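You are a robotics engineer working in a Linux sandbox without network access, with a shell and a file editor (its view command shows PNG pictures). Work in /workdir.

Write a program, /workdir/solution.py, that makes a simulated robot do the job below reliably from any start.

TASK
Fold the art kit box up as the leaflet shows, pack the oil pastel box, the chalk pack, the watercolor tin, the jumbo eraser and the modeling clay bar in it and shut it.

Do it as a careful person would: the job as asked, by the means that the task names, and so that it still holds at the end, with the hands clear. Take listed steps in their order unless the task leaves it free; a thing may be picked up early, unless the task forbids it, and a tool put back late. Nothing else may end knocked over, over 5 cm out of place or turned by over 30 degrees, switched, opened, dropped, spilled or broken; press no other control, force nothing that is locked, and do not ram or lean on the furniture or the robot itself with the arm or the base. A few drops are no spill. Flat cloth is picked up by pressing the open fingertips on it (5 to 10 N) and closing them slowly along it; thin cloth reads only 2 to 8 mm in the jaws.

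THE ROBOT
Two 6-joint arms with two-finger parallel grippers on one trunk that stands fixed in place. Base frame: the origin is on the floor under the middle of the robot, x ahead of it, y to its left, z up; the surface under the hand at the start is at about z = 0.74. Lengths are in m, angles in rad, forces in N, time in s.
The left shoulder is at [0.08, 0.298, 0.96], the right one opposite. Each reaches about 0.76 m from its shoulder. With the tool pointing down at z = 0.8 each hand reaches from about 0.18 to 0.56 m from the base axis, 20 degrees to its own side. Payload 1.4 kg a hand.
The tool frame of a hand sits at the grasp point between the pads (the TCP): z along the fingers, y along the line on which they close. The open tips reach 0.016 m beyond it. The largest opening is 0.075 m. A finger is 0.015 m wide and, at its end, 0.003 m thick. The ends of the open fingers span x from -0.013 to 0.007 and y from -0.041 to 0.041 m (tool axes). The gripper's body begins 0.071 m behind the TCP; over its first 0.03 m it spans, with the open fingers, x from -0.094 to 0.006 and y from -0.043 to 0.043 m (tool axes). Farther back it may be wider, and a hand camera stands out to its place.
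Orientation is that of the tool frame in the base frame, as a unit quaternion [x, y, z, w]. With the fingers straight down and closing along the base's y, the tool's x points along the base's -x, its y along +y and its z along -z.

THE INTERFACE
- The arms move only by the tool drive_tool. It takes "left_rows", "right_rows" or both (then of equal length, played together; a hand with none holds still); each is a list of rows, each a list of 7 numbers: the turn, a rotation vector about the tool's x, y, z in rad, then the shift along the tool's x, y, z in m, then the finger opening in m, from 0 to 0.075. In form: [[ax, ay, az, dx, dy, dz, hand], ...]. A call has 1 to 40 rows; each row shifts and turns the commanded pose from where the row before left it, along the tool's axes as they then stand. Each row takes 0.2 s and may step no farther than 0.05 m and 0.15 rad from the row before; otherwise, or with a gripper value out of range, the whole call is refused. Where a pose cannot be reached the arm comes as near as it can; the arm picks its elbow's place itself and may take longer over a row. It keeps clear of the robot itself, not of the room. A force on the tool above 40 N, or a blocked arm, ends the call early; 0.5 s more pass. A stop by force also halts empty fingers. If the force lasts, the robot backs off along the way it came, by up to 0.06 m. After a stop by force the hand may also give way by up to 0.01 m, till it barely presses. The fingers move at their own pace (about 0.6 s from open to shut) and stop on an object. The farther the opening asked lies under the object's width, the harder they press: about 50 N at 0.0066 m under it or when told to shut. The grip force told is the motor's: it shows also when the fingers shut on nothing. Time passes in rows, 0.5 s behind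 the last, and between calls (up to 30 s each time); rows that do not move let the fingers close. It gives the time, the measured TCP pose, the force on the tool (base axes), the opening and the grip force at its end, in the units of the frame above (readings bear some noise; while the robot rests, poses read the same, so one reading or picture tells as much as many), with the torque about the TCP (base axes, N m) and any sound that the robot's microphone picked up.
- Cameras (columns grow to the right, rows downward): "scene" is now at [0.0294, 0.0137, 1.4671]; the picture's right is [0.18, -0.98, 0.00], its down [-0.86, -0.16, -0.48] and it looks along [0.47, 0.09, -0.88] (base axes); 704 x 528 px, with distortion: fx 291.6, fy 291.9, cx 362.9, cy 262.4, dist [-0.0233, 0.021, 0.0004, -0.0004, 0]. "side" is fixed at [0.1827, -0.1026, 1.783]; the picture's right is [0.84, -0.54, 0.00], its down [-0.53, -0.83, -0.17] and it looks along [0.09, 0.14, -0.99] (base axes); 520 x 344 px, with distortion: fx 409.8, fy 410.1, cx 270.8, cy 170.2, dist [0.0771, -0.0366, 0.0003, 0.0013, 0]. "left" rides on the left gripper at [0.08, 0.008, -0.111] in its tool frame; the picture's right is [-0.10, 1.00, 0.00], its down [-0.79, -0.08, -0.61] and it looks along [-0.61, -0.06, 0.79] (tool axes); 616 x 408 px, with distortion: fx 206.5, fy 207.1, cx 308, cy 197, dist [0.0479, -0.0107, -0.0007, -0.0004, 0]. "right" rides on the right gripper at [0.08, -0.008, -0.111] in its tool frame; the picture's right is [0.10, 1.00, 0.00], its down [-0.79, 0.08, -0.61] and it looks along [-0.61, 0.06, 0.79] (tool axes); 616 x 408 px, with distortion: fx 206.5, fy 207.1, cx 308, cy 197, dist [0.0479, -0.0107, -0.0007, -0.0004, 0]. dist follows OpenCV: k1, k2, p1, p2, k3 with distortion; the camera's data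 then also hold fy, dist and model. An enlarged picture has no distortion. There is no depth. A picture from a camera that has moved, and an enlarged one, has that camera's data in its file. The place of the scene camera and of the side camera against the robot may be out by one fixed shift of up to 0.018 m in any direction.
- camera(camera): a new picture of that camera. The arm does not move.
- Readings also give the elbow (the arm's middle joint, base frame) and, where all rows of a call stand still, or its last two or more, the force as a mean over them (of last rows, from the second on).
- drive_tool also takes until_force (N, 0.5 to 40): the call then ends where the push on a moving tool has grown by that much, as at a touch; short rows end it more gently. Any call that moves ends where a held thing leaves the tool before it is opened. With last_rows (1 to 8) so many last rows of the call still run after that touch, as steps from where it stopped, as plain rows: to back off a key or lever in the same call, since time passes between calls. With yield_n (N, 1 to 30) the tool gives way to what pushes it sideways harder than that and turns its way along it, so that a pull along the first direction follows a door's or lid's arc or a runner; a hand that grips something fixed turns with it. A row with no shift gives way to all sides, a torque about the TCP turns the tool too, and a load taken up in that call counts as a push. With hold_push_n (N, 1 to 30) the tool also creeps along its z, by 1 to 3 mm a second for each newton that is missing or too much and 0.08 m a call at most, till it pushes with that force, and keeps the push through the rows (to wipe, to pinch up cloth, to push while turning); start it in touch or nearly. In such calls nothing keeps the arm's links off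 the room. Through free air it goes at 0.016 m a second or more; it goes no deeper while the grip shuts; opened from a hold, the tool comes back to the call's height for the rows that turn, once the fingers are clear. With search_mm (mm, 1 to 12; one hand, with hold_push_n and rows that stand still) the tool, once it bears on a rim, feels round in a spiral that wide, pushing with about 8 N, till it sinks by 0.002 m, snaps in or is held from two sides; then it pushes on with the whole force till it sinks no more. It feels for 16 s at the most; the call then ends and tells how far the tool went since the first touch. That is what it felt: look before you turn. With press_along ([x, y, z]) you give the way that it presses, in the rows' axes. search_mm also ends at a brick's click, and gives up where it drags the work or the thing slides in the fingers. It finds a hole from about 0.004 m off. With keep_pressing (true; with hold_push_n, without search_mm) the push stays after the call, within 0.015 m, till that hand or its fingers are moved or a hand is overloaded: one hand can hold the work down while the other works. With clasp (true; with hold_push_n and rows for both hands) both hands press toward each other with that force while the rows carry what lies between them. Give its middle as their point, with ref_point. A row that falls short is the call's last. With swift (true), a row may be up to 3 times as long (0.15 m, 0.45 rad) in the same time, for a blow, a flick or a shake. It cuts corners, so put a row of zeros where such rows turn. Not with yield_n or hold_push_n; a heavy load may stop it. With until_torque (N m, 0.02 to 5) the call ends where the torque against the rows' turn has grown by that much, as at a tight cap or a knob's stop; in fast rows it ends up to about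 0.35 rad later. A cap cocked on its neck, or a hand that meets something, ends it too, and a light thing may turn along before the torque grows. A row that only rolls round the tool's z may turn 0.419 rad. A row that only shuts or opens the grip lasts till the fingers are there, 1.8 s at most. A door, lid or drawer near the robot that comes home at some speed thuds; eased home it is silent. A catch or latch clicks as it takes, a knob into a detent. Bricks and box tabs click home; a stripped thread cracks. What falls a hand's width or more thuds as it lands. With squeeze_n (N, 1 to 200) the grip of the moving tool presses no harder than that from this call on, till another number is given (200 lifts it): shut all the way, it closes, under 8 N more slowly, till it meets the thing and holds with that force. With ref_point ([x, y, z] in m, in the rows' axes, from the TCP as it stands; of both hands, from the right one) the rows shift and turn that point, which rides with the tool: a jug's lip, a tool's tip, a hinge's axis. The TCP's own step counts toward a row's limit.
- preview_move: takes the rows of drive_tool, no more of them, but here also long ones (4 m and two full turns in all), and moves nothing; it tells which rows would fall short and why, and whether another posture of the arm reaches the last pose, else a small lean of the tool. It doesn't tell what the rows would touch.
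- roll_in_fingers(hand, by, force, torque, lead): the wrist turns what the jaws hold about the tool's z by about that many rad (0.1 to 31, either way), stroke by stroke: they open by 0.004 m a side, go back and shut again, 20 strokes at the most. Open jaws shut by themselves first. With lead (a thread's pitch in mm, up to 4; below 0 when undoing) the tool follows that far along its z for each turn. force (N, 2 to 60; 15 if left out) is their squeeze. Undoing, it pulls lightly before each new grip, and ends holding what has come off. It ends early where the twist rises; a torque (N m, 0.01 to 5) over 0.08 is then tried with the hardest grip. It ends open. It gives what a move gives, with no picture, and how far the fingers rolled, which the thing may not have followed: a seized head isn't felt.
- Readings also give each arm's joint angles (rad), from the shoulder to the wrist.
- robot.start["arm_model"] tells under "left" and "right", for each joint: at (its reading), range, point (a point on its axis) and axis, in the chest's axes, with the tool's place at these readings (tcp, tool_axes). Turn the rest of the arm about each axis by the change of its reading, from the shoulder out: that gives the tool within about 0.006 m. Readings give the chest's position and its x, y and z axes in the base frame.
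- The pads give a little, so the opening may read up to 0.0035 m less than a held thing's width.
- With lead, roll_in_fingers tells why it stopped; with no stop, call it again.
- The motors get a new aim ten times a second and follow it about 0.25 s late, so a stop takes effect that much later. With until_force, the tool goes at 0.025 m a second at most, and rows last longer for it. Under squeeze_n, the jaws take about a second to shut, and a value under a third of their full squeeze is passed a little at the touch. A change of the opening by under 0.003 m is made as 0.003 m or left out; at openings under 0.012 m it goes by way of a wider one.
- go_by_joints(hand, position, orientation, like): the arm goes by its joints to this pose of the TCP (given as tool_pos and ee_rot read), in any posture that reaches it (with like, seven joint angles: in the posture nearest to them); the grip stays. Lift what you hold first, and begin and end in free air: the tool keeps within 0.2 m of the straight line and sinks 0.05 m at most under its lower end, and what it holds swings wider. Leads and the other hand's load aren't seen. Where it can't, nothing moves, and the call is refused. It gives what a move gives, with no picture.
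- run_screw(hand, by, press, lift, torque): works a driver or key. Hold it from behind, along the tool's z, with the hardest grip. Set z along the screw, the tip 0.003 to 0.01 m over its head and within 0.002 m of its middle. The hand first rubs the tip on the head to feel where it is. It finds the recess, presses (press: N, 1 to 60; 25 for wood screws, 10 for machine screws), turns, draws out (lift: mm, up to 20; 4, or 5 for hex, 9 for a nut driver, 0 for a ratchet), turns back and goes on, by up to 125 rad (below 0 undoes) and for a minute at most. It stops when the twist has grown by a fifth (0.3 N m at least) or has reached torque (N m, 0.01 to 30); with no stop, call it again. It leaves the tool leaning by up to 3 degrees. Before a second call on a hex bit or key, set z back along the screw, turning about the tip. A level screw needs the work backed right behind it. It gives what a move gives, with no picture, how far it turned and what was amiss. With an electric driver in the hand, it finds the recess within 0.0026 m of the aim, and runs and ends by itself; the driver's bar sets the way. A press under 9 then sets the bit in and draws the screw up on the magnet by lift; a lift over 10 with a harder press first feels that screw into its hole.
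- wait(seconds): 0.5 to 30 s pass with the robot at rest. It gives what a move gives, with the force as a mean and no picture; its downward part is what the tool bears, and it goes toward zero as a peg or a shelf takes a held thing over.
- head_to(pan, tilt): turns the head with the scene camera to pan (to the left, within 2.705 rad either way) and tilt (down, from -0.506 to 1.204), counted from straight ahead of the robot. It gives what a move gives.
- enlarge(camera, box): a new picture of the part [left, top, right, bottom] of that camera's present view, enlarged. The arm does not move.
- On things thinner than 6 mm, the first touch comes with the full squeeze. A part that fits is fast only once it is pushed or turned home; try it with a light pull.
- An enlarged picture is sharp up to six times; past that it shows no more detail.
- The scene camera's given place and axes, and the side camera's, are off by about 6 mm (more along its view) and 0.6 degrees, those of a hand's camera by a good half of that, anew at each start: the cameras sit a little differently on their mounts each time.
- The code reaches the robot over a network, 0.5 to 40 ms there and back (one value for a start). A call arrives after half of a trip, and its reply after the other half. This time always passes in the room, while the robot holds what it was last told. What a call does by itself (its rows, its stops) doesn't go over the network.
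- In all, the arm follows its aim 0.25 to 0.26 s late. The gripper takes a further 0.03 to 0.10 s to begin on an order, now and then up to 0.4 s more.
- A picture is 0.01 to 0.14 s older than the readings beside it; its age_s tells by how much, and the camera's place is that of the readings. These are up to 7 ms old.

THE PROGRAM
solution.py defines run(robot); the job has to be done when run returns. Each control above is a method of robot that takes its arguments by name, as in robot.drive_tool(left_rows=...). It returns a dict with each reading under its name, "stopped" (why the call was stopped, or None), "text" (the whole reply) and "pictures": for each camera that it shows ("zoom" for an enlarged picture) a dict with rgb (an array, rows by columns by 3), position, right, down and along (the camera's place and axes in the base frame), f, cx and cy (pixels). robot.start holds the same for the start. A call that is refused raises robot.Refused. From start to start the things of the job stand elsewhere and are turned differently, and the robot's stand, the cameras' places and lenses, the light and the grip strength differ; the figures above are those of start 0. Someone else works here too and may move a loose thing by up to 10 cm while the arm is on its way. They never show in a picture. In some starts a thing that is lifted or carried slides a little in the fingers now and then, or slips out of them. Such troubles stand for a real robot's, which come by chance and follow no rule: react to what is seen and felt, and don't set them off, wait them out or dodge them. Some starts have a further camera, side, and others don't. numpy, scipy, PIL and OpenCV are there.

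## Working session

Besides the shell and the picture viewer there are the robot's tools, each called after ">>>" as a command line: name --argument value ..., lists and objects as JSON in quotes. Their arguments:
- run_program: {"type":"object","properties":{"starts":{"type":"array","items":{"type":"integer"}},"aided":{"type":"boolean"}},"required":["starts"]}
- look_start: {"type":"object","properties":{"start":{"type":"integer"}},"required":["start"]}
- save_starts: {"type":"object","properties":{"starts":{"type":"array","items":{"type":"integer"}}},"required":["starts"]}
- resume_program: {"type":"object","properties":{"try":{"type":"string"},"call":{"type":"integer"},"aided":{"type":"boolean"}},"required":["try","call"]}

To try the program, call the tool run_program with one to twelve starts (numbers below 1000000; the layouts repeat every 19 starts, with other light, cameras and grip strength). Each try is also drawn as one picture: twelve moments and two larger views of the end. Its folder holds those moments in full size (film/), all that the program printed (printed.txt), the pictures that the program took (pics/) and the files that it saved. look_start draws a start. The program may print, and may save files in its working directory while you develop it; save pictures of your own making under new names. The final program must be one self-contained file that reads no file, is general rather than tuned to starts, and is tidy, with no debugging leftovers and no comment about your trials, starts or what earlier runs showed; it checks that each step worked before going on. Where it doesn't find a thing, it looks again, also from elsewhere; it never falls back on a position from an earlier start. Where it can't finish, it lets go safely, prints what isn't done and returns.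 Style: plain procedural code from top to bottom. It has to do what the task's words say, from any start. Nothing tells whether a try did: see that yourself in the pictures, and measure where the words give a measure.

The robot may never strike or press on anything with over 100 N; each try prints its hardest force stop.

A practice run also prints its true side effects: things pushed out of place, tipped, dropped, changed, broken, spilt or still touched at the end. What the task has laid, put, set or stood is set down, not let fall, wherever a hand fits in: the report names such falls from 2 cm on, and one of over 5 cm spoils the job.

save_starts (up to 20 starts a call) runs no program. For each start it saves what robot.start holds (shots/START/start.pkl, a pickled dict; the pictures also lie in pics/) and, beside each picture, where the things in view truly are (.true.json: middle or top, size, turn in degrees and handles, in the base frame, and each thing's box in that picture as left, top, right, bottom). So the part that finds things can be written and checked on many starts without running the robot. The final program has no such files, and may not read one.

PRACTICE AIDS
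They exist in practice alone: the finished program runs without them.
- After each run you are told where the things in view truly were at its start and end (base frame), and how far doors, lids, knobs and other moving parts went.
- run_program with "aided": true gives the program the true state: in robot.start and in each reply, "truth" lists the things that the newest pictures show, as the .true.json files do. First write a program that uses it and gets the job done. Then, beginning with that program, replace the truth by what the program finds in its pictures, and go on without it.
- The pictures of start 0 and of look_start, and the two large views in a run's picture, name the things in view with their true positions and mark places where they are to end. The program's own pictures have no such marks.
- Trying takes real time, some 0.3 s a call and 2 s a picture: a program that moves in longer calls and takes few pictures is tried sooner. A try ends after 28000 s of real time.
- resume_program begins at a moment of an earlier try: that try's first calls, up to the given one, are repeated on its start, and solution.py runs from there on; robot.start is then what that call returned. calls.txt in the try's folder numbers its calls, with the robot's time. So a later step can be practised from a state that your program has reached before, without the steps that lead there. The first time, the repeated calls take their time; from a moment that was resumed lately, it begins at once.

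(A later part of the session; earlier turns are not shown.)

View /tmp/ov0.png

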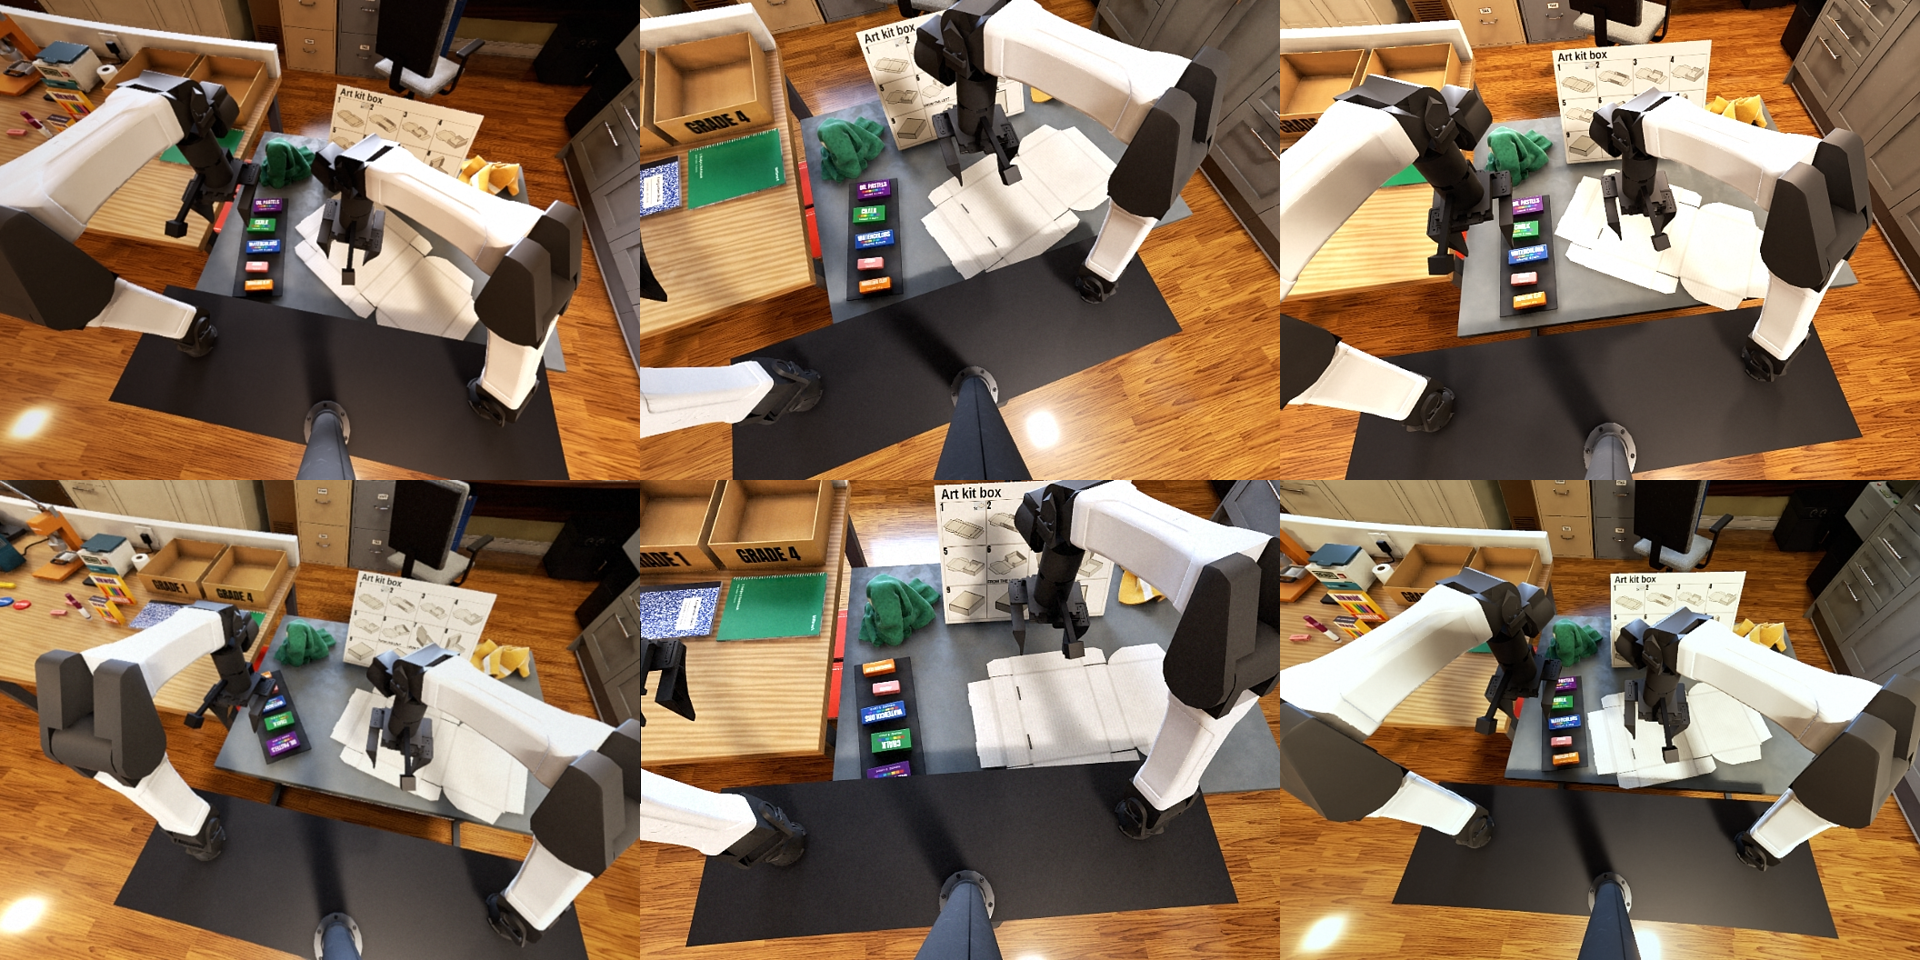

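View /tmp/ov6.png

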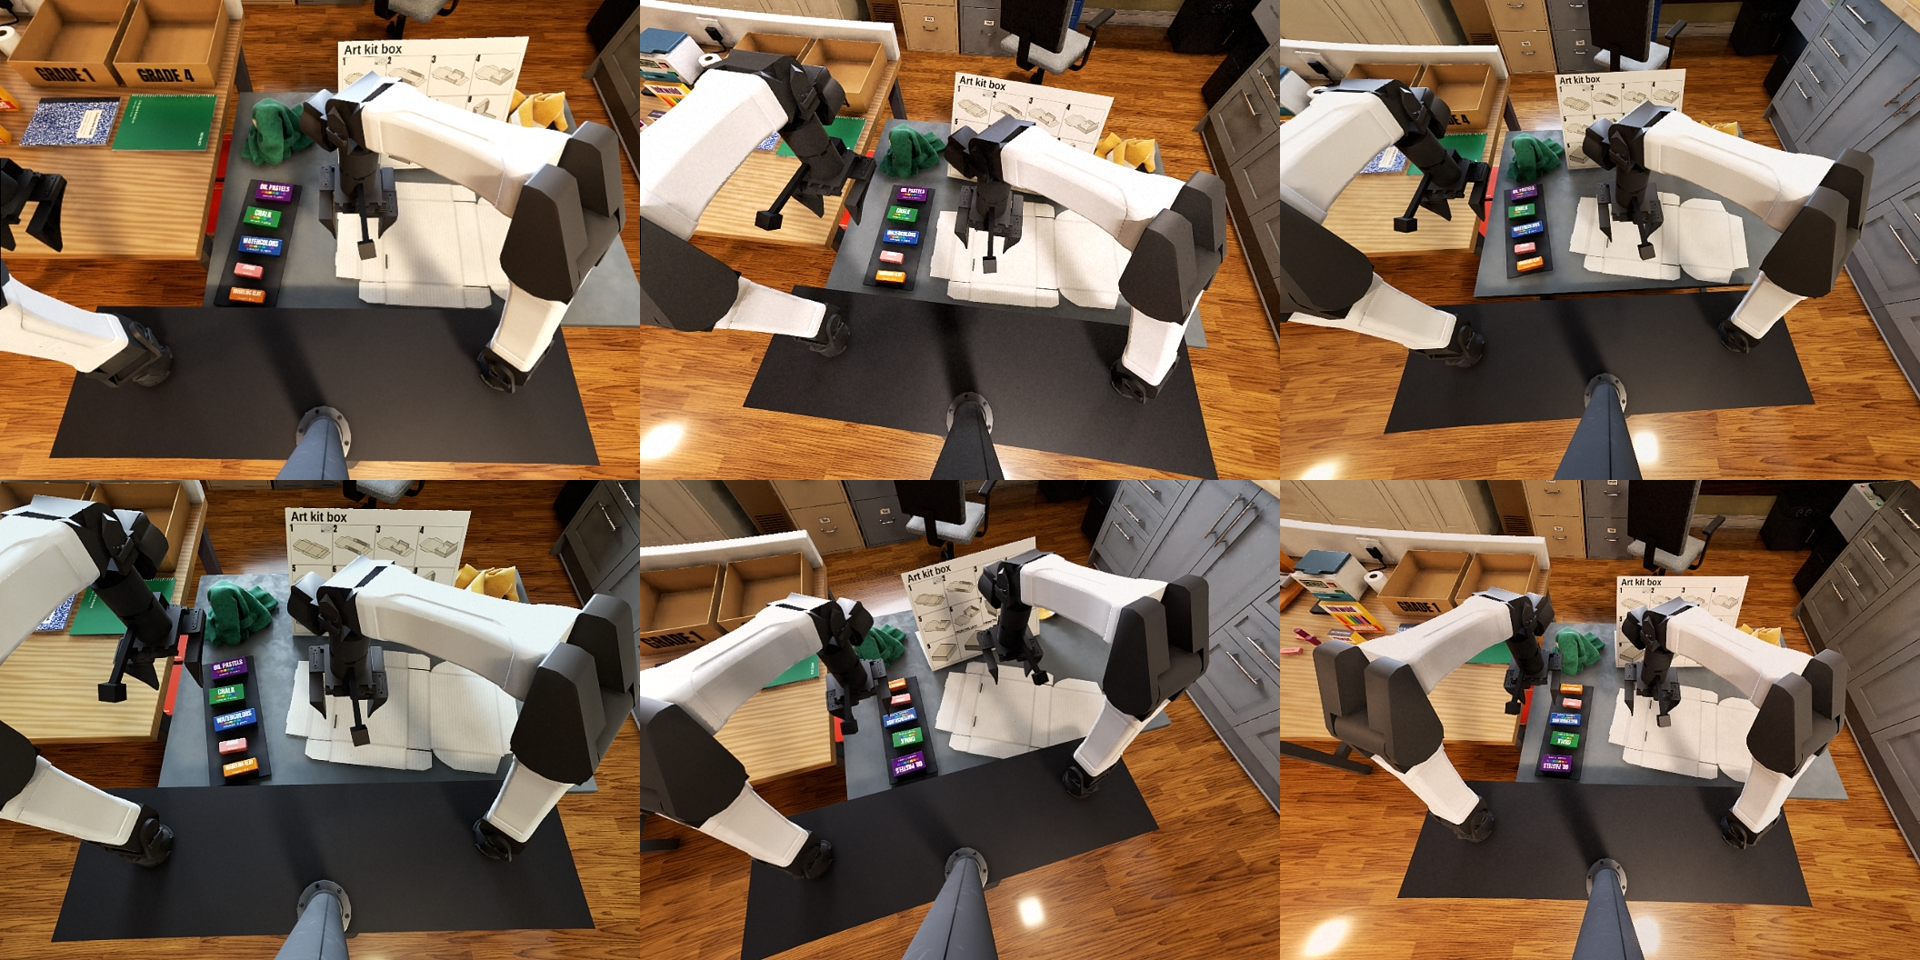

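View /tmp/ov12.png

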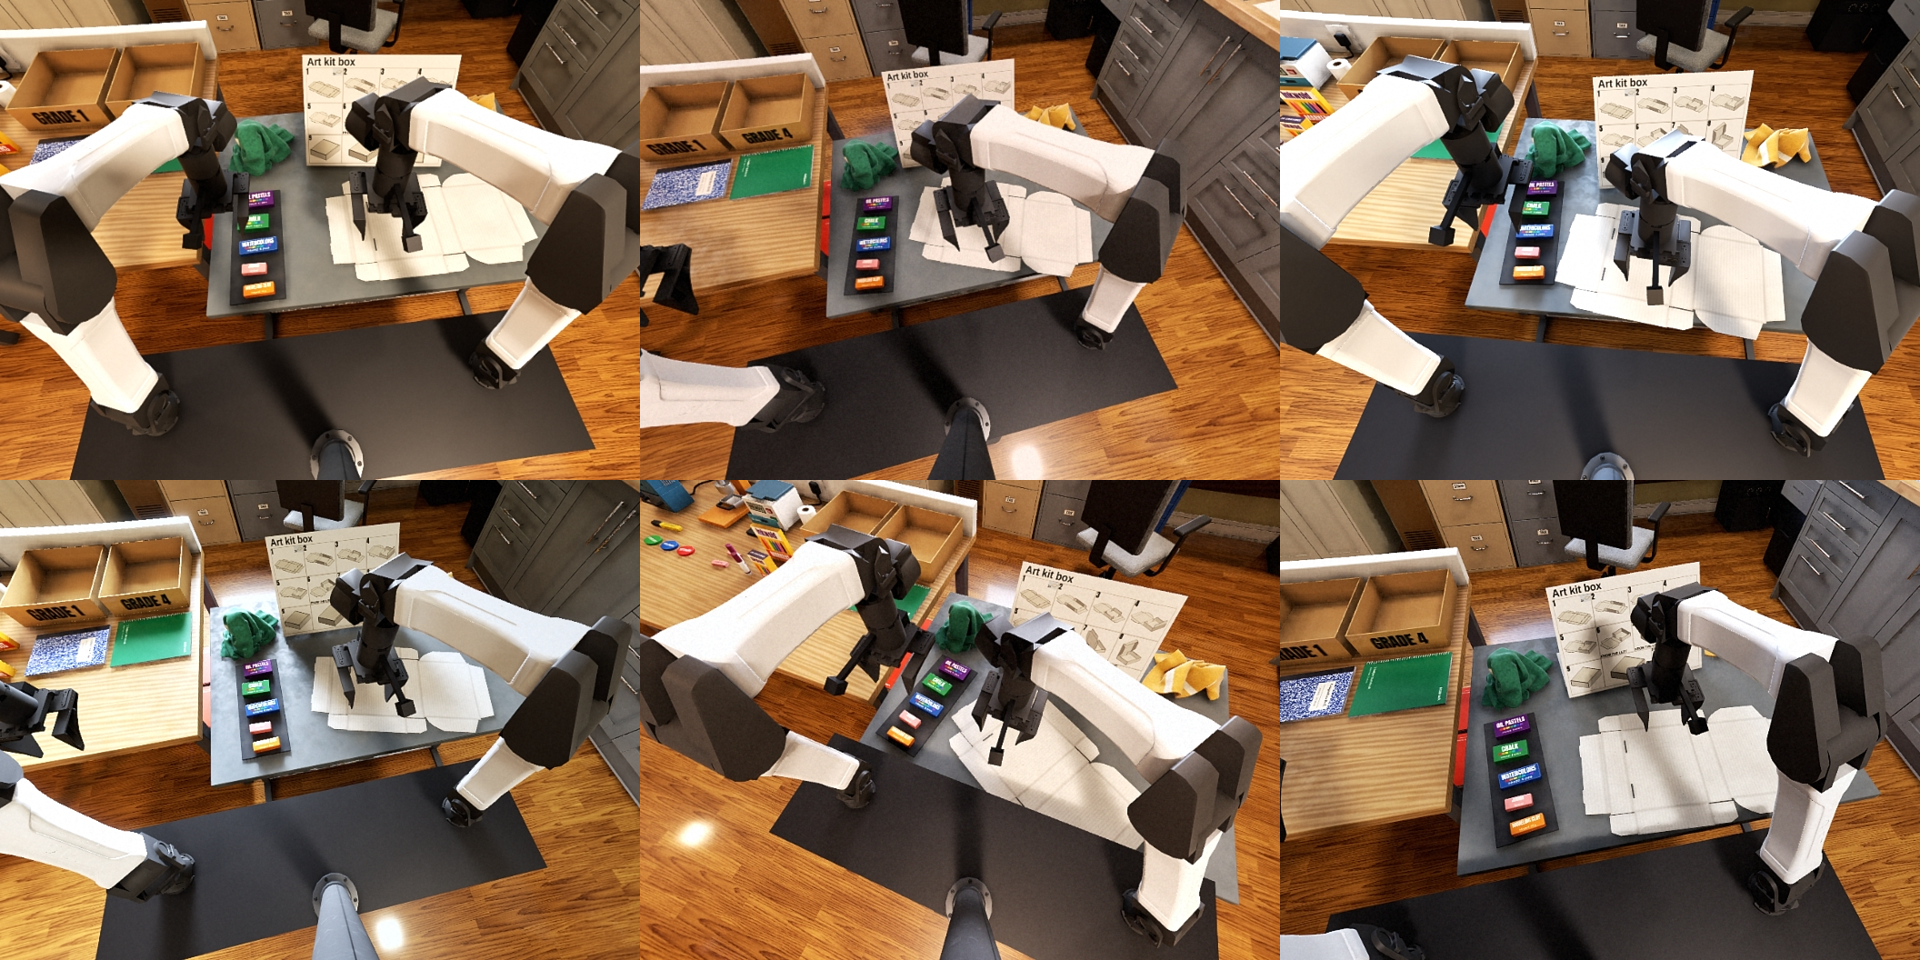

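```bash
cd /workdir; cat > solution.py <<'E'
import numpy as np, pickle
from PIL import Image
def run(robot):
    print(robot.start.get('truth'))
    r=robot.go_by_joints(hand='right', position=[0.15,-0.62,1.05], orientation=[0.707,0.707,0,0]) if False else None
    r=robot.drive_tool(right_rows=[[0,0,0,0.002,-0.035,-0.006,0.075]]*18, left_rows=[[0,0,0,0.002,0.015,-0.002,0.075]]*18)
    print(r['text'], r.keys(), list(r['pictures']))
    r=robot.head_to(pan=0.0, tilt=1.0)
    print(r['text'], list(r['pictures']))
    r=robot.camera(camera='scene')
    p=r['pictures']['scene']
    def px(P):
        d=np.array(P)-p['position']; return p['cx']+p['f']*d@p['right']/(d@p['along']), p['cy']+p['f']*d@p['down']/(d@p['along'])
    for P,w in [((0.72,-0.1,0.87),100),((0.72,0.0,0.9),45),((0.72,-0.2,0.9),45),((0.68,0.0,0.8),45),((0.68,-0.2,0.8),45),((0.39,-0.17,0.74),150),((0.37,0.0,0.74),80),((0.37,-0.3,0.74),80)]:
        u,v=px(P)
        r=robot.enlarge(camera='scene', box=[int(u-w),int(v-w*.75),int(u+w),int(v+w*.75)])
        print(r['text'], {k:(v if k!='rgb' else v.shape) for k,v in r['pictures']['zoom'].items()})
E
```

```text
(no output)
```

>>> run_program --starts '[9]' --aided true

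```text
start 9: the program ran to its end; ended at 5 s after 11 calls; force stops 0; side effects: none; picture: runs/002_start9/film.png
truly, at the start (base frame, m): art kit box middle [0.394, -0.123, 0.741], turned 172.0 degrees; oil pastel box middle [0.494, 0.243, 0.754], turned -76.0 degrees; art kit box inside top [0.394, -0.125, 0.743], turned 172.0 degrees; chalk pack middle [0.416, 0.239, 0.755], turned -80.0 degrees; watercolor tin middle [0.347, 0.213, 0.753], turned -76.0 degrees; jumbo eraser middle [0.281, 0.212, 0.754], turned -80.0 degrees; modeling clay bar middle [0.227, 0.188, 0.755], turned -76.0 degrees; art kit box right side middle [0.257, -0.105, 0.741], turned to 0.0 degrees (shut 90.0, open 0.0); art kit box right front ear middle [0.273, 0.012, 0.741], turned to -0.0 degrees (shut 90.0, open 0.0); art kit box front wall middle [0.41, -0.006, 0.741], turned to -0.0 degrees (shut 90.0, open 0.0); art kit box wall top middle [0.414, 0.024, 0.741], turned to -0.0 degrees (shut 90.0, open 0.0); supplies mat middle [0.366, 0.223, 0.742], turned -78.0 degrees; art kit box right back ear middle [0.242, -0.221, 0.741], turned to 0.0 degrees (shut 90.0, open 0.0); art kit box inner wall middle [0.418, 0.053, 0.741], turned to -0.0 degrees (shut 90.0, open 0.0); art kit box back wall middle [0.378, -0.24, 0.741], turned to -0.0 degrees (shut 90.0, open 0.0); art kit box left front ear middle [0.546, -0.025, 0.741], turned to -0.0 degrees (shut 90.0, open 0.0)
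truly, at the end (base frame, m): art kit box middle [0.394, -0.123, 0.741], turned 172.0 degrees; oil pastel box middle [0.494, 0.243, 0.754], turned -76.0 degrees; art kit box inside top [0.394, -0.125, 0.743], turned 172.0 degrees; chalk pack middle [0.416, 0.239, 0.755], turned -80.0 degrees; watercolor tin middle [0.347, 0.213, 0.753], turned -76.0 degrees; jumbo eraser middle [0.281, 0.212, 0.754], turned -80.0 degrees; modeling clay bar middle [0.227, 0.188, 0.755], turned -76.0 degrees; art kit box lid flap middle [0.349, -0.46, 0.741], turned to 0.0 degrees (shut 90.0, open 0.0); art kit box right lid wing middle [0.236, -0.339, 0.741], turned to 0.0 degrees (shut 90.0, open 0.0); art kit box lid middle [0.363, -0.352, 0.741], turned to 0.0 degrees (shut 90.0, open 0.0); supplies mat middle [0.366, 0.223, 0.742], turned -78.0 degrees; art kit box left lid wing middle [0.49, -0.373, 0.741], turned to 0.0 degrees (shut 90.0, open 0.0); art kit box right back ear middle [0.242, -0.221, 0.741], turned to 0.0 degrees (shut 90.0, open 0.0); art kit box back wall middle [0.378, -0.24, 0.741], turned to -0.0 degrees (shut 90.0, open 0.0)
truly, parts that move: art kit box right side turns from 90 (shut) to 0 (open) degrees: 0 at the start, 0 to 0 on the way, 0 at the end; art kit box right front ear turns from 90 (shut) to 0 (open) degrees: -0 at the start, -0 to -0 on the way, -0 at the end; art kit box front wall turns from 90 (shut) to 0 (open) degrees: -0 at the start, -0 to -0 on the way, -0 at the end; art kit box wall top turns from 90 (shut) to 0 (open) degrees: -0 at the start, -0 to -0 on the way, -0 at the end; art kit box right back ear turns from 90 (shut) to 0 (open) degrees: 0 at the start, 0 to 0 on the way, 0 at the end; art kit box inner wall turns from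 90 (shut) to 0 (open) degrees: -0 at the start, -0 to -0 on the way, -0 at the end; art kit box back wall turns from 90 (shut) to 0 (open) degrees: -0 at the start, -0 to -0 on the way, -0 at the end; art kit box left front ear turns from 90 (shut) to 0 (open) degrees: -0 at the start, -0 to -0 on the way, -0 at the end
ray([-0.0015, -1.    ,  0.    ]), 'down': array([-0.8418,  0.0013, -0.5397]), 'along': array([ 5.397e-01, -8.000e-04, -8.418e-01]), 'f': 1240.8, 'cx': 211.3, 'cy': 619.9, 'age_s': 0.021, 'rgb': (525, 704, 3)}
7.67 times; it has an f, cx and cy of its own {'position': array([ 3.6500e-02, -1.0000e-04,  1.4727e+00]), 'right': array([-0.0015, -1.    ,  0.    ]), 'down': array([-0.8418,  0.0013, -0.5397]), 'along': array([ 5.397e-01, -8.000e-04, -8.418e-01]), 'f': 2739.0, 'cx': 358.5, 'cy': 1126.1, 'age_s': 0.041, 'rgb': (525, 704, 3)}
7.64 times; it has an f, cx and cy of its own {'position': array([ 3.6500e-02, -1.0000e-04,  1.4727e+00]), 'right': array([-0.0015, -1.    ,  0.    ]), 'down': array([-0.8418,  0.0013, -0.5397]), 'along': array([ 5.397e-01, -8.000e-04, -8.418e-01]), 'f': 2729.1, 'cx': -286.1, 'cy': 1124.5, 'age_s': 0.028, 'rgb': (525, 704, 3)}
7.70 times; it has an f, cx and cy of its own {'position': array([ 3.6500e-02, -1.0000e-04,  1.4727e+00]), 'right': array([-0.0015, -1.    ,  0.    ]), 'down': array([-0.8418,  0.0013, -0.5398]), 'along': array([ 5.397e-01, -8.000e-04, -8.418e-01]), 'f': 2749.0, 'cx': 358.5, 'cy': 804.9, 'age_s': 0.048, 'rgb': (525, 704, 3)}
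7.67 times; it has an f, cx and cy of its own {'position': array([ 3.6500e-02, -1.0000e-04,  1.4727e+00]), 'right': array([-0.0015, -1.    ,  0.    ]), 'down': array([-0.8418,  0.0013, -0.5398]), 'along': array([ 5.398e-01, -8.000e-04, -8.418e-01]), 'f': 2739.0, 'cx': -241.6, 'cy': 803.9, 'age_s': 0.034, 'rgb': (525, 704, 3)}
2.32 times; it has an f, cx and cy of its own {'position': array([ 3.6500e-02, -1.0000e-04,  1.4727e+00]), 'right': array([-0.0015, -1.    ,  0.    ]), 'down': array([-0.8418,  0.0013, -0.5398]), 'along': array([ 5.398e-01, -8.000e-04, -8.418e-01]), 'f': 828.1, 'cx': 178.6, 'cy': 162.0, 'age_s': 0.044, 'rgb': (525, 704, 3)}
4.37 times; it has an f, cx and cy of its own {'position': array([ 3.6500e-02, -1.0000e-04,  1.4727e+00]), 'right': array([-0.0015, -1.    ,  0.    ]), 'down': array([-0.8418,  0.0013, -0.5398]), 'along': array([ 5.398e-01, -8.000e-04, -8.418e-01]), 'f': 1559.5, 'cx': 355.7, 'cy': 41.0, 'age_s': 0.031, 'rgb': (525, 704, 3)}
4.35 times; it has an f, cx and cy of its own {'position': array([ 3.6500e-02, -1.0000e-04,  1.4727e+00]), 'right': array([-0.0015, -1.    ,  0.    ]), 'down': array([-0.8418,  0.0013, -0.5398]), 'along': array([ 5.398e-01, -8.000e-04, -8.418e-01]), 'f': 1553.1, 'cx': -234.5, 'cy': 41.2, 'age_s': 0.051, 'rgb': (525, 704, 3)}
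```

```bash
cd /workdir; ls -R runs/002_start9 | head -60; cat runs/002_start9/calls.txt; head -c 9000 runs/002_start9/printed.txt
```

```text
runs/002_start9:
calls.txt
film
film.png
pics
printed.txt
solution.py

runs/002_start9/film:
00_0s.png
01_0s.png
02_0s.png
03_4s.png
04_4s.png
05_4s.png
06_4s.png
07_4s.png
08_4s.png
09_5s.png
10_5s.png
11_5s.png

runs/002_start9/pics:
000_left.json
000_left.png
000_right.json
000_right.png
000_scene.json
000_scene.png
000_side.json
000_side.png
003_scene.json
003_scene.png
004_zoom.json
004_zoom.png
005_zoom.json
005_zoom.png
006_zoom.json
006_zoom.png
007_zoom.json
007_zoom.png
008_zoom.json
008_zoom.png
009_zoom.json
009_zoom.png
010_zoom.json
010_zoom.png
011_zoom.json
011_zoom.png
1 3.4 s drive_tool
2 4.5 s head_to
3 4.5 s camera
4 4.5 s enlarge
5 4.5 s enlarge
6 4.5 s enlarge
7 4.5 s enlarge
8 4.5 s enlarge
9 4.6 s enlarge
10 4.6 s enlarge
11 4.6 s enlarge
[{'name': 'art kit box', 'centre': [0.394, -0.123, 0.741], 'size': [0.223, 0.183, 0.003], 'yaw': 172.0, 'tilt': 0, 'foot_top_z': [0.74, 0.743]}, {'name': 'oil pastel box', 'centre': [0.494, 0.243, 0.754], 'size': [0.09, 0.05, 0.018], 'yaw': -76.0, 'tilt': 0, 'foot_top_z': [0.745, 0.763]}, {'name': 'art kit box inside', 'top': [0.394, -0.125, 0.743], 'size': [0.196, 0.146], 'yaw': 172.0}, {'name': 'chalk pack', 'centre': [0.416, 0.239, 0.755], 'size': [0.085, 0.044, 0.021], 'yaw': -80.0, 'tilt': 0, 'foot_top_z': [0.745, 0.766]}, {'name': 'watercolor tin', 'centre': [0.347, 0.213, 0.753], 'size': [0.1, 0.04, 0.017], 'yaw': -76.0, 'tilt': 0, 'foot_top_z': [0.745, 0.762]}, {'name': 'jumbo eraser', 'centre': [0.281, 0.212, 0.754], 'size': [0.062, 0.026, 0.018], 'yaw': -80.0, 'tilt': 0, 'foot_top_z': [0.745, 0.763]}, {'name': 'modeling clay bar', 'centre': [0.227, 0.188, 0.755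], 'size': [0.075, 0.028, 0.02], 'yaw': -76.0, 'tilt': 0, 'foot_top_z': [0.745, 0.765]}, {'name': 'art kit box right side', 'centre': [0.257, -0.105, 0.741], 'moves': 'turns', 'axis': [0.13, 0.99, 0.0], 'pivot': [0.284, -0.108, 0.741], 'now': 0.0, 'shut_open': [90.0, 0.0]}, {'name': 'art kit box right front ear', 'centre': [0.273, 0.012, 0.741], 'handles': [[0.28, 0.034, 0.741]], 'moves': 'turns', 'axis': [0.99, -0.13, 0.0], 'pivot': [0.268, -0.017, 0.741], 'now': -0.0, 'shut_open': [90.0, 0.0]}, {'name': 'art kit box front wall', 'centre': [0.41, -0.006, 0.741], 'moves': 'turns', 'axis': [0.99, -0.13, 0.0], 'pivot': [0.406, -0.032, 0.741], 'now': -0.0, 'shut_open': [90.0, 0.0]}, {'name': 'art kit box wall top', 'centre': [0.414, 0.024, 0.741], 'moves': 'turns', 'axis': [0.99, -0.13, 0.0], 'pivot': [0.413, 0.02, 0.741], 'now': -0.0, 'shut_open': [90.0, 0.0]}, {'name': 'supplies mat', 'centre': [0.366, 0.223, 0.742], 'size': [0.14, 0.34, 0.005], 'yaw': -78.0, 'tilt': 0, 'foot_top_z': [0.74, 0.745]}, {'name': 'art kit box right back ear', 'centre': [0.242, -0.221, 0.741], 'handles': [[0.243, -0.244, 0.741]], 'moves': 'turns', 'axis': [-0.99, 0.13, 0.0], 'pivot': [0.245, -0.192, 0.741], 'now': 0.0, 'shut_open': [90.0, 0.0]}, {'name': 'art kit box inner wall', 'centre': [0.418, 0.053, 0.741], 'handles': [[0.42, 0.071, 0.741]], 'moves': 'turns', 'axis': [0.99, -0.13, 0.0], 'pivot': [0.414, 0.027, 0.741], 'now': -0.0, 'shut_open': [90.0, 0.0]}, {'name': 'art kit box back wall', 'centre': [0.378, -0.24, 0.741], 'moves': 'turns', 'axis': [-0.99, 0.13, 0.0], 'pivot': [0.382, -0.214, 0.741], 'now': -0.0, 'shut_open': [90.0, 0.0]}, {'name': 'art kit box left front ear', 'centre': [0.546, -0.025, 0.741], 'handles': [[0.539, -0.001, 0.741]], 'moves': 'turns', 'axis': [0.99, -0.13, 0.0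], 'pivot': [0.543, -0.054, 0.741], 'now': -0.0, 'shut_open': [90.0, 0.0]}]
time: 3.4
left_tool_pos: [0.2801, 0.4542, 1.0273]
left_ee_rot: [0.0, 1.0, 0.003, -0.002]
left_force: [-2.1, -3.1, -1.8]
left_moment: [0.1, 0.03, 0.06]
left_gripper_width: 0.0751
left_grasp_force: 0.0
left_joint angles: [-0.525, 0.143, 0.0, 1.484, 1.515, 1.578, -0.525]
left_elbow: [0.11, 0.329, 1.221]
right_tool_pos: [0.2424, -0.519, 1.0317]
right_ee_rot: [-0.001, 1.0, -0.006, 0.001]
right_force: [-2.2, 3.5, -3.3]
right_moment: [-0.06, -0.05, -0.05]
right_gripper_width: 0.0751
right_grasp_force: 0.1
right_joint angles: [-0.764, 0.175, 0.0, 1.428, 1.529, 1.58, -0.766]
right_elbow: [0.1083, -0.3461, 1.2202]
right hand out of reach, approached as far as the arm can: row 14 (row 14: joint 4 at its end (1 is at the shoulder); short by 0.021 m and 0.0 rad)
left joints allow a turn about the tool's z of: [1.571, -2.793]
right joints allow a turn about the tool's z of: [0.524, -1.222]
chest position: [0.0001, 0.0, 0.96]
chest axes: [[1.0, 0.0, 0.0], [0.0, 1.0, 0.0], [0.0, 0.0, 1.0]]
head pan, tilt: [-0.026, 1.14] dict_keys(['stopped', 'text', 'time', 'left_tool_pos', 'left_ee_rot', 'left_force', 'left_moment', 'left_gripper_width', 'left_grasp_force', 'left_joint angles', 'left_elbow', 'right_tool_pos', 'right_ee_rot', 'right_force', 'right_moment', 'right_gripper_width', 'right_grasp_force', 'right_joint angles', 'right_elbow', 'right hand out of reach, approached as far as the arm can', "left joints allow a turn about the tool's z of", "right joints allow a turn about the tool's z of", 'chest position', 'chest axes', 'head pan, tilt', 'truth', 'pictures']) []
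time: 4.5
left_tool_pos: [0.2801, 0.4542, 1.0274]
left_ee_rot: [0.0, 1.0, 0.003, -0.002]
left_force: [-1.6, -2.0, -2.1]
left_moment: [0.09, 0.03, 0.01]
left_gripper_width: 0.0751
left_grasp_force: 0.0
left_joint angles: [-0.525, 0.143, 0.0, 1.484, 1.515, 1.578, -0.525]
left_elbow: [0.11, 0.329, 1.221]
right_tool_pos: [0.2424, -0.5191, 1.0317]
right_ee_rot: [0.0, 1.0, -0.006, 0.001]
right_force: [-2.6, 3.0, -2.6]
right_moment: [-0.07, 0.02, -0.04]
right_gripper_width: 0.0751
right_grasp_force: 0.1
right_joint angles: [-0.764, 0.175, 0.0, 1.428, 1.529, 1.58, -0.764]
right_elbow: [0.1083, -0.3461, 1.2202]
chest position: [0.0001, 0.0, 0.96]
chest axes: [[1.0, 0.0, 0.0], [0.0, 1.0, 0.0], [0.0, 0.0, 1.0]]
head pan, tilt: [-0.002, 1.0] []
3.47 times; it has an f, cx and cy of its own {'position': array([ 3.6500e-02, -1.0000e-04,  1.4726e+00]), 'right': array([-0.0015, -1.    ,  0.    ]), 'down': array([-0.8418,  0.0013, -0.5397]), 'along': array([ 5.397e-01, -8.000e-04, -8.418e-01]), 'f': 1240.8, 'cx': 211.3, 'cy': 619.9, 'age_s': 0.021, 'rgb': (525, 704, 3)}
7.67 times; it has an f, cx and cy of its own {'position': array([ 3.6500e-02, -1.0000e-04,  1.4727e+00]), 'right': array([-0.0015, -1.    ,  0.    ]), 'down': array([-0.8418,  0.0013, -0.5397]), 'along': array([ 5.397e-01, -8.000e-04, -8.418e-01]), 'f': 2739.0, 'cx': 358.5, 'cy': 1126.1, 'age_s': 0.041, 'rgb': (525, 704, 3)}
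7.64 times; it has an f, cx and cy of its own {'position': array([ 3.6500e-02, -1.0000e-04,  1.4727e+00]), 'right': array([-0.0015, -1.    ,  0.    ]), 'down': array([-0.8418,  0.0013, -0.5397]), 'along': array([ 5.397e-01, -8.000e-04, -8.418e-01]), 'f': 2729.1, 'cx': -286.1, 'cy': 1124.5, 'age_s': 0.028, 'rgb': (525, 704, 3)}
7.70 times; it has an f, cx and cy of its own {'position': array([ 3.6500e-02, -1.0000e-04,  1.4727e+00]), 'right': array([-0.0015, -1.    ,  0.    ]), 'down': array([-0.8418,  0.0013, -0.5398]), 'along': array([ 5.397e-01, -8.000e-04, -8.418e-01]), 'f': 2749.0, 'cx': 358.5, 'cy': 804.9, 'age_s': 0.048, 'rgb': (525, 704, 3)}
7.67 times; it has an f, cx and cy of its own {'position': array([ 3.6500e-02, -1.0000e-04,  1.4727e+00]), 'right': array([-0.0015, -1.    ,  0.    ]), 'down': array([-0.8418,  0.0013, -0.5398]), 'along': array([ 5.398e-01, -8.000e-04, -8.418e-01]), 'f': 2739.0, 'cx': -241.6, 'cy': 803.9, 'age_s': 0.034, 'rgb': (525, 704, 3)}
2.32 times; it has an f, cx and cy of its own {'position': array([ 3.6500e-02, -1.0000e-04,  1.4727e+00]), 'right': array([-0.0015, -1.    ,  0.    ]), 'down': array([-0.8418,  0.0013, -0.5398]), 'along': array([ 5.398e-01, -8.000e-04, -8.418e-01]), 'f': 828.1, 'cx': 178.6, 'cy': 162.0, 'age_s': 0.044, 'rgb': (525, 704, 3)}
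4.37 times; it has an f, cx and cy of its own {'position': array([ 3.6500e-02, -1.0000e-04,  1.4727e+00]), 'right': array([-0.0015, -1.    ,  0.    ]), 'down': array([-0.8418,  0.0013, -0.5398]), 'along': array([ 5.398e-01, -8.000e-04, -8.418e-01]), 'f': 1559.5, 'cx': 355.7, 'cy': 41.0, 'age_s': 0.031, 'rgb': (525, 704, 3)}
4.35 times; it has an f, cx and cy of its own {'position': array([ 3.6500e-02, -1.0000e-04,  1.4727e+00]), 'right': array([-0.0015, -1.    ,  0.    ]), 'down': array([-0.8418,  0.0013, -0.5398]), 'along': array([ 5.398e-01, -8.000e-04, -8.418e-01]), 'f': 1553.1, 'cx': -234.5, 'cy': 41.2, 'age_s': 0.051, 'rgb': (525, 704, 3)}
```

View /workdir/runs/002_start9/pics/004_zoom.png

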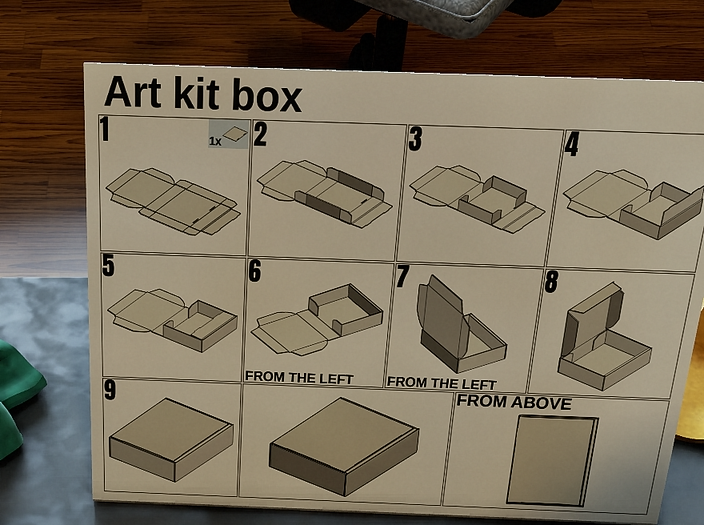

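View /workdir/runs/002_start9/pics/009_zoom.png

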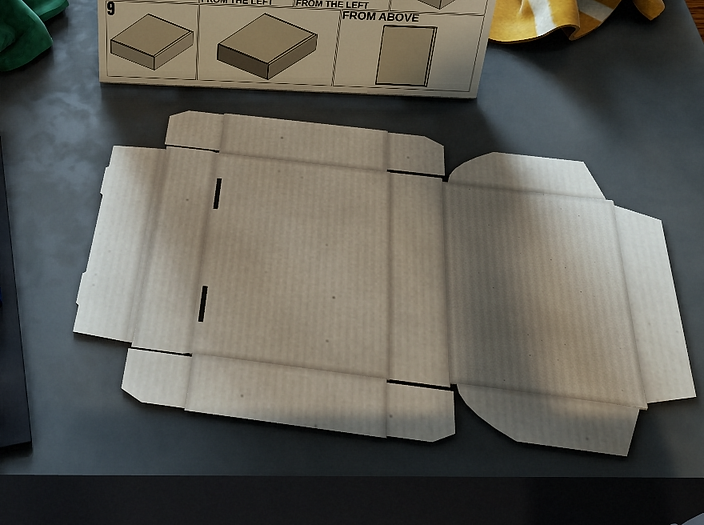

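```bash
cd /workdir; python3 -c "
from PIL import Image
W=Image.new('RGB',(1408,1050))
for j,k in enumerate([5,6,7,8]): W.paste(Image.open(f'runs/002_start9/pics/{k:03d}_zoom.png'),((j%2)*704,(j//2)*525))
W.save('/tmp/a.png')"
```

```text
(no output)
```

View /tmp/a.png

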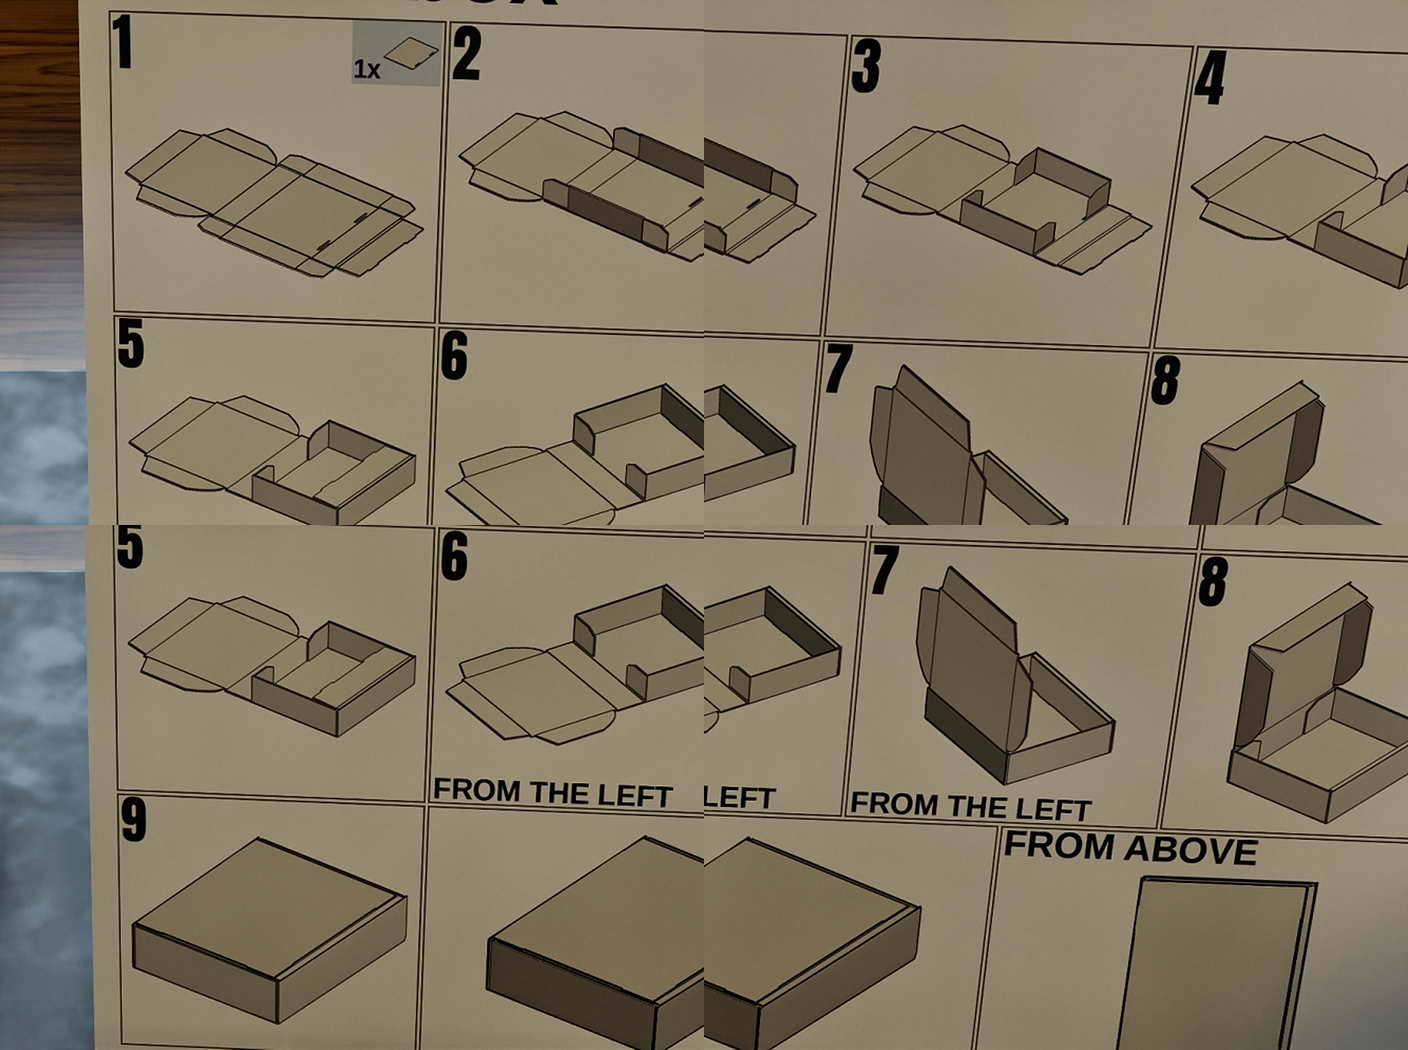

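```bash
cd /workdir; python3 - <<'E'
import pickle, json, glob, numpy as np
from collections import defaultdict
acc=defaultdict(list)
for i in range(19):
    T={}
    for f in glob.glob(f'shots/{i}/pics/*.true.json'):
        for t in json.load(open(f))['things']: T[t['name']]=t
    c=np.array(T['art kit box']['centre'])
    # yaw from far points
    ax=np.array(T['art kit box front wall']['centre'])-np.array(T['art kit box lid']['centre']) if 'art kit box lid' in T and 'art kit box front wall' in T else None
    if ax is None: continue
    v=ax/np.linalg.norm(ax); u=np.array([v[1],-v[0],0]); R=np.array([u,v,[0,0,1]])
    print(i, c, round(np.degrees(np.arctan2(u[1],u[0])),1))
    for n,t in T.items():
        if n.startswith('art kit'):
            for k in ['centre','pivot','top']:
                if k in t: acc[n,k].append(R@(np.array(t[k])-c))
            if 'handles' in t: acc[n,'handle'].append(R@(np.array(t['handles'][0])-c))
            if 'axis' in t: acc[n,'axis'].append(R@np.array(t['axis'])/1000)
for k in sorted(acc): print(k, len(acc[k]), np.round(np.mean(acc[k],0)*1000,1))
E
```

```text
0 [ 0.408 -0.028  0.741] -35.6
2 [ 0.451 -0.14   0.741] -27.8
13 [ 0.474 -0.145  0.741] -21.7
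('art kit box', 'centre') 3 [0. 0. 0.]
('art kit box back wall', 'axis') 3 [-1.  0.  0.]
('art kit box back wall', 'centre') 3 [   0.4 -118.5    0. ]
('art kit box back wall', 'pivot') 3 [  0.2 -92.    0. ]
('art kit box front wall', 'axis') 3 [ 1. -0.  0.]
('art kit box front wall', 'centre') 3 [  0.3 117.8   0. ]
('art kit box front wall', 'pivot') 3 [ 0.2 91.4  0. ]
('art kit box inner wall', 'axis') 1 [1. 0. 0.]
('art kit box inner wall', 'centre') 1 [  0.7 176.8   0. ]
('art kit box inner wall', 'handle') 1 [  0.9 195.2   0. ]
('art kit box inner wall', 'pivot') 1 [  0.2 150.8   0. ]
('art kit box inside', 'top') 3 [ 0.4 -2.1  2. ]
('art kit box lid', 'axis') 3 [-1.  0.  0.]
('art kit box lid', 'centre') 3 [   0.3 -231.3    0. ]
('art kit box lid', 'pivot') 3 [   0.5 -144.8    0. ]
('art kit box right back ear', 'axis') 3 [-1.  0.  0.]
('art kit box right back ear', 'centre') 3 [-137.4 -117.9    0. ]
('art kit box right back ear', 'handle') 3 [-133.5 -140.5    0. ]
('art kit box right back ear', 'pivot') 3 [-138.6  -88.1    0. ]
('art kit box right front ear', 'axis') 3 [ 1. -0.  0.]
('art kit box right front ear', 'centre') 3 [-137.7  117.5    0. ]
('art kit box right front ear', 'handle') 3 [-133.5  140.     0. ]
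('art kit box right front ear', 'pivot') 3 [-138.3   88.3    0. ]
('art kit box right lid wing', 'axis') 3 [0. 1. 0.]
('art kit box right lid wing', 'centre') 3 [-127.5 -234.8    0. ]
('art kit box right lid wing', 'handle') 3 [-143.9 -247.5    0. ]
('art kit box right lid wing', 'pivot') 3 [-106.8 -231.6    0. ]
('art kit box right side', 'axis') 3 [0. 1. 0.]
('art kit box right side', 'centre') 3 [-1.377e+02 -1.000e-01  0.000e+00]
('art kit box right side', 'pivot') 3 [-110.9    0.3    0. ]
('art kit box wall top', 'axis') 3 [ 1. -0.  0.]
('art kit box wall top', 'centre') 3 [  0.2 147.8   0. ]
('art kit box wall top', 'pivot') 3 [  0.4 144.5   0. ]
```

```bash
mkdir -p /workdir/dev; cd /workdir; cat > dev/viz.py <<'E'
import json, numpy as np, cv2, pickle, glob
from PIL import Image
def load(path):
    p=json.load(open(path.replace('.png','.json')))
    for k in ['position','right','down','along']: p[k]=np.array(p[k],float)
    p['rgb']=np.array(Image.open(path).convert('RGB'))
    return p
def project(p,P):
    d=np.asarray(P,float)-p['position']
    z=d@p['along']; x=d@p['right']/z; y=d@p['down']/z
    if 'dist' in p:
        k1,k2,p1,p2,k3=p['dist']; r2=x*x+y*y; s=1+k1*r2+k2*r2*r2+k3*r2**3
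        x,y=x*s+2*p1*x*y+p2*(r2+2*x*x), y*s+p1*(r2+2*y*y)+2*p2*x*y
    return np.stack([p['cx']+p['f']*x,p['cy']+p.get('fy',p['f'])*y],-1)
def montage(paths,out,cols=3,w=None,labels=None):
    ims=[Image.open(q).convert('RGB') if isinstance(q,str) else Image.fromarray(q) for q in paths]
    if w: ims=[im.resize((w,int(im.height*w/im.width)),Image.LANCZOS) for im in ims]
    W=max(i.width for i in ims); H=max(i.height for i in ims)
    M=Image.new('RGB',(W*cols,H*((len(ims)+cols-1)//cols)))
    from PIL import ImageDraw
    for j,im in enumerate(ims):
        d=ImageDraw.Draw(im); t=labels[j] if labels else (paths[j].split('/')[-1] if isinstance(paths[j],str) else '')
        d.rectangle([0,0,7*len(t),12],fill='black'); d.text((2,0),t,fill='yellow')
        M.paste(im,((j%cols)*W,(j//cols)*H))
    M.save(out)
E
python3 - <<'E'
import sys; sys.path.insert(0,'/workdir/dev')
from viz import *
p=load('/workdir/runs/002_start9/pics/009_zoom.png')
c=np.array([0.394,-0.123,0.743]); a=np.radians(-7.8)
u=np.array([np.cos(a),np.sin(a),0]); v=np.array([-u[1],u[0],0])
s=2.5
V,U=np.meshgrid(np.arange(240*s,-400*s,-1)/s/1000,np.arange(190*s,-190*s,-1)/s/1000)
P=c+U[...,None]*u+V[...,None]*v
m=project(p,P).astype(np.float32)
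im=cv2.remap(p['rgb'],m[...,0],m[...,1],cv2.INTER_CUBIC)
for x in range(240,-400,-20):
    cv2.line(im,(int((240-x)*s),0),(int((240-x)*s),12),(255,255,0),1); cv2.putText(im,str(x),(int((240-x)*s)-12,24),0,0.35,(255,255,0))
for x in range(180,-190,-20):
    cv2.line(im,(0,int((190-x)*s)),(12,int((190-x)*s)),(255,255,0),1); cv2.putText(im,str(x),(14,int((190-x)*s)+4),0,0.35,(255,255,0))
Image.fromarray(im).save('/tmp/a.png')
E
```

```text
(no output)
```

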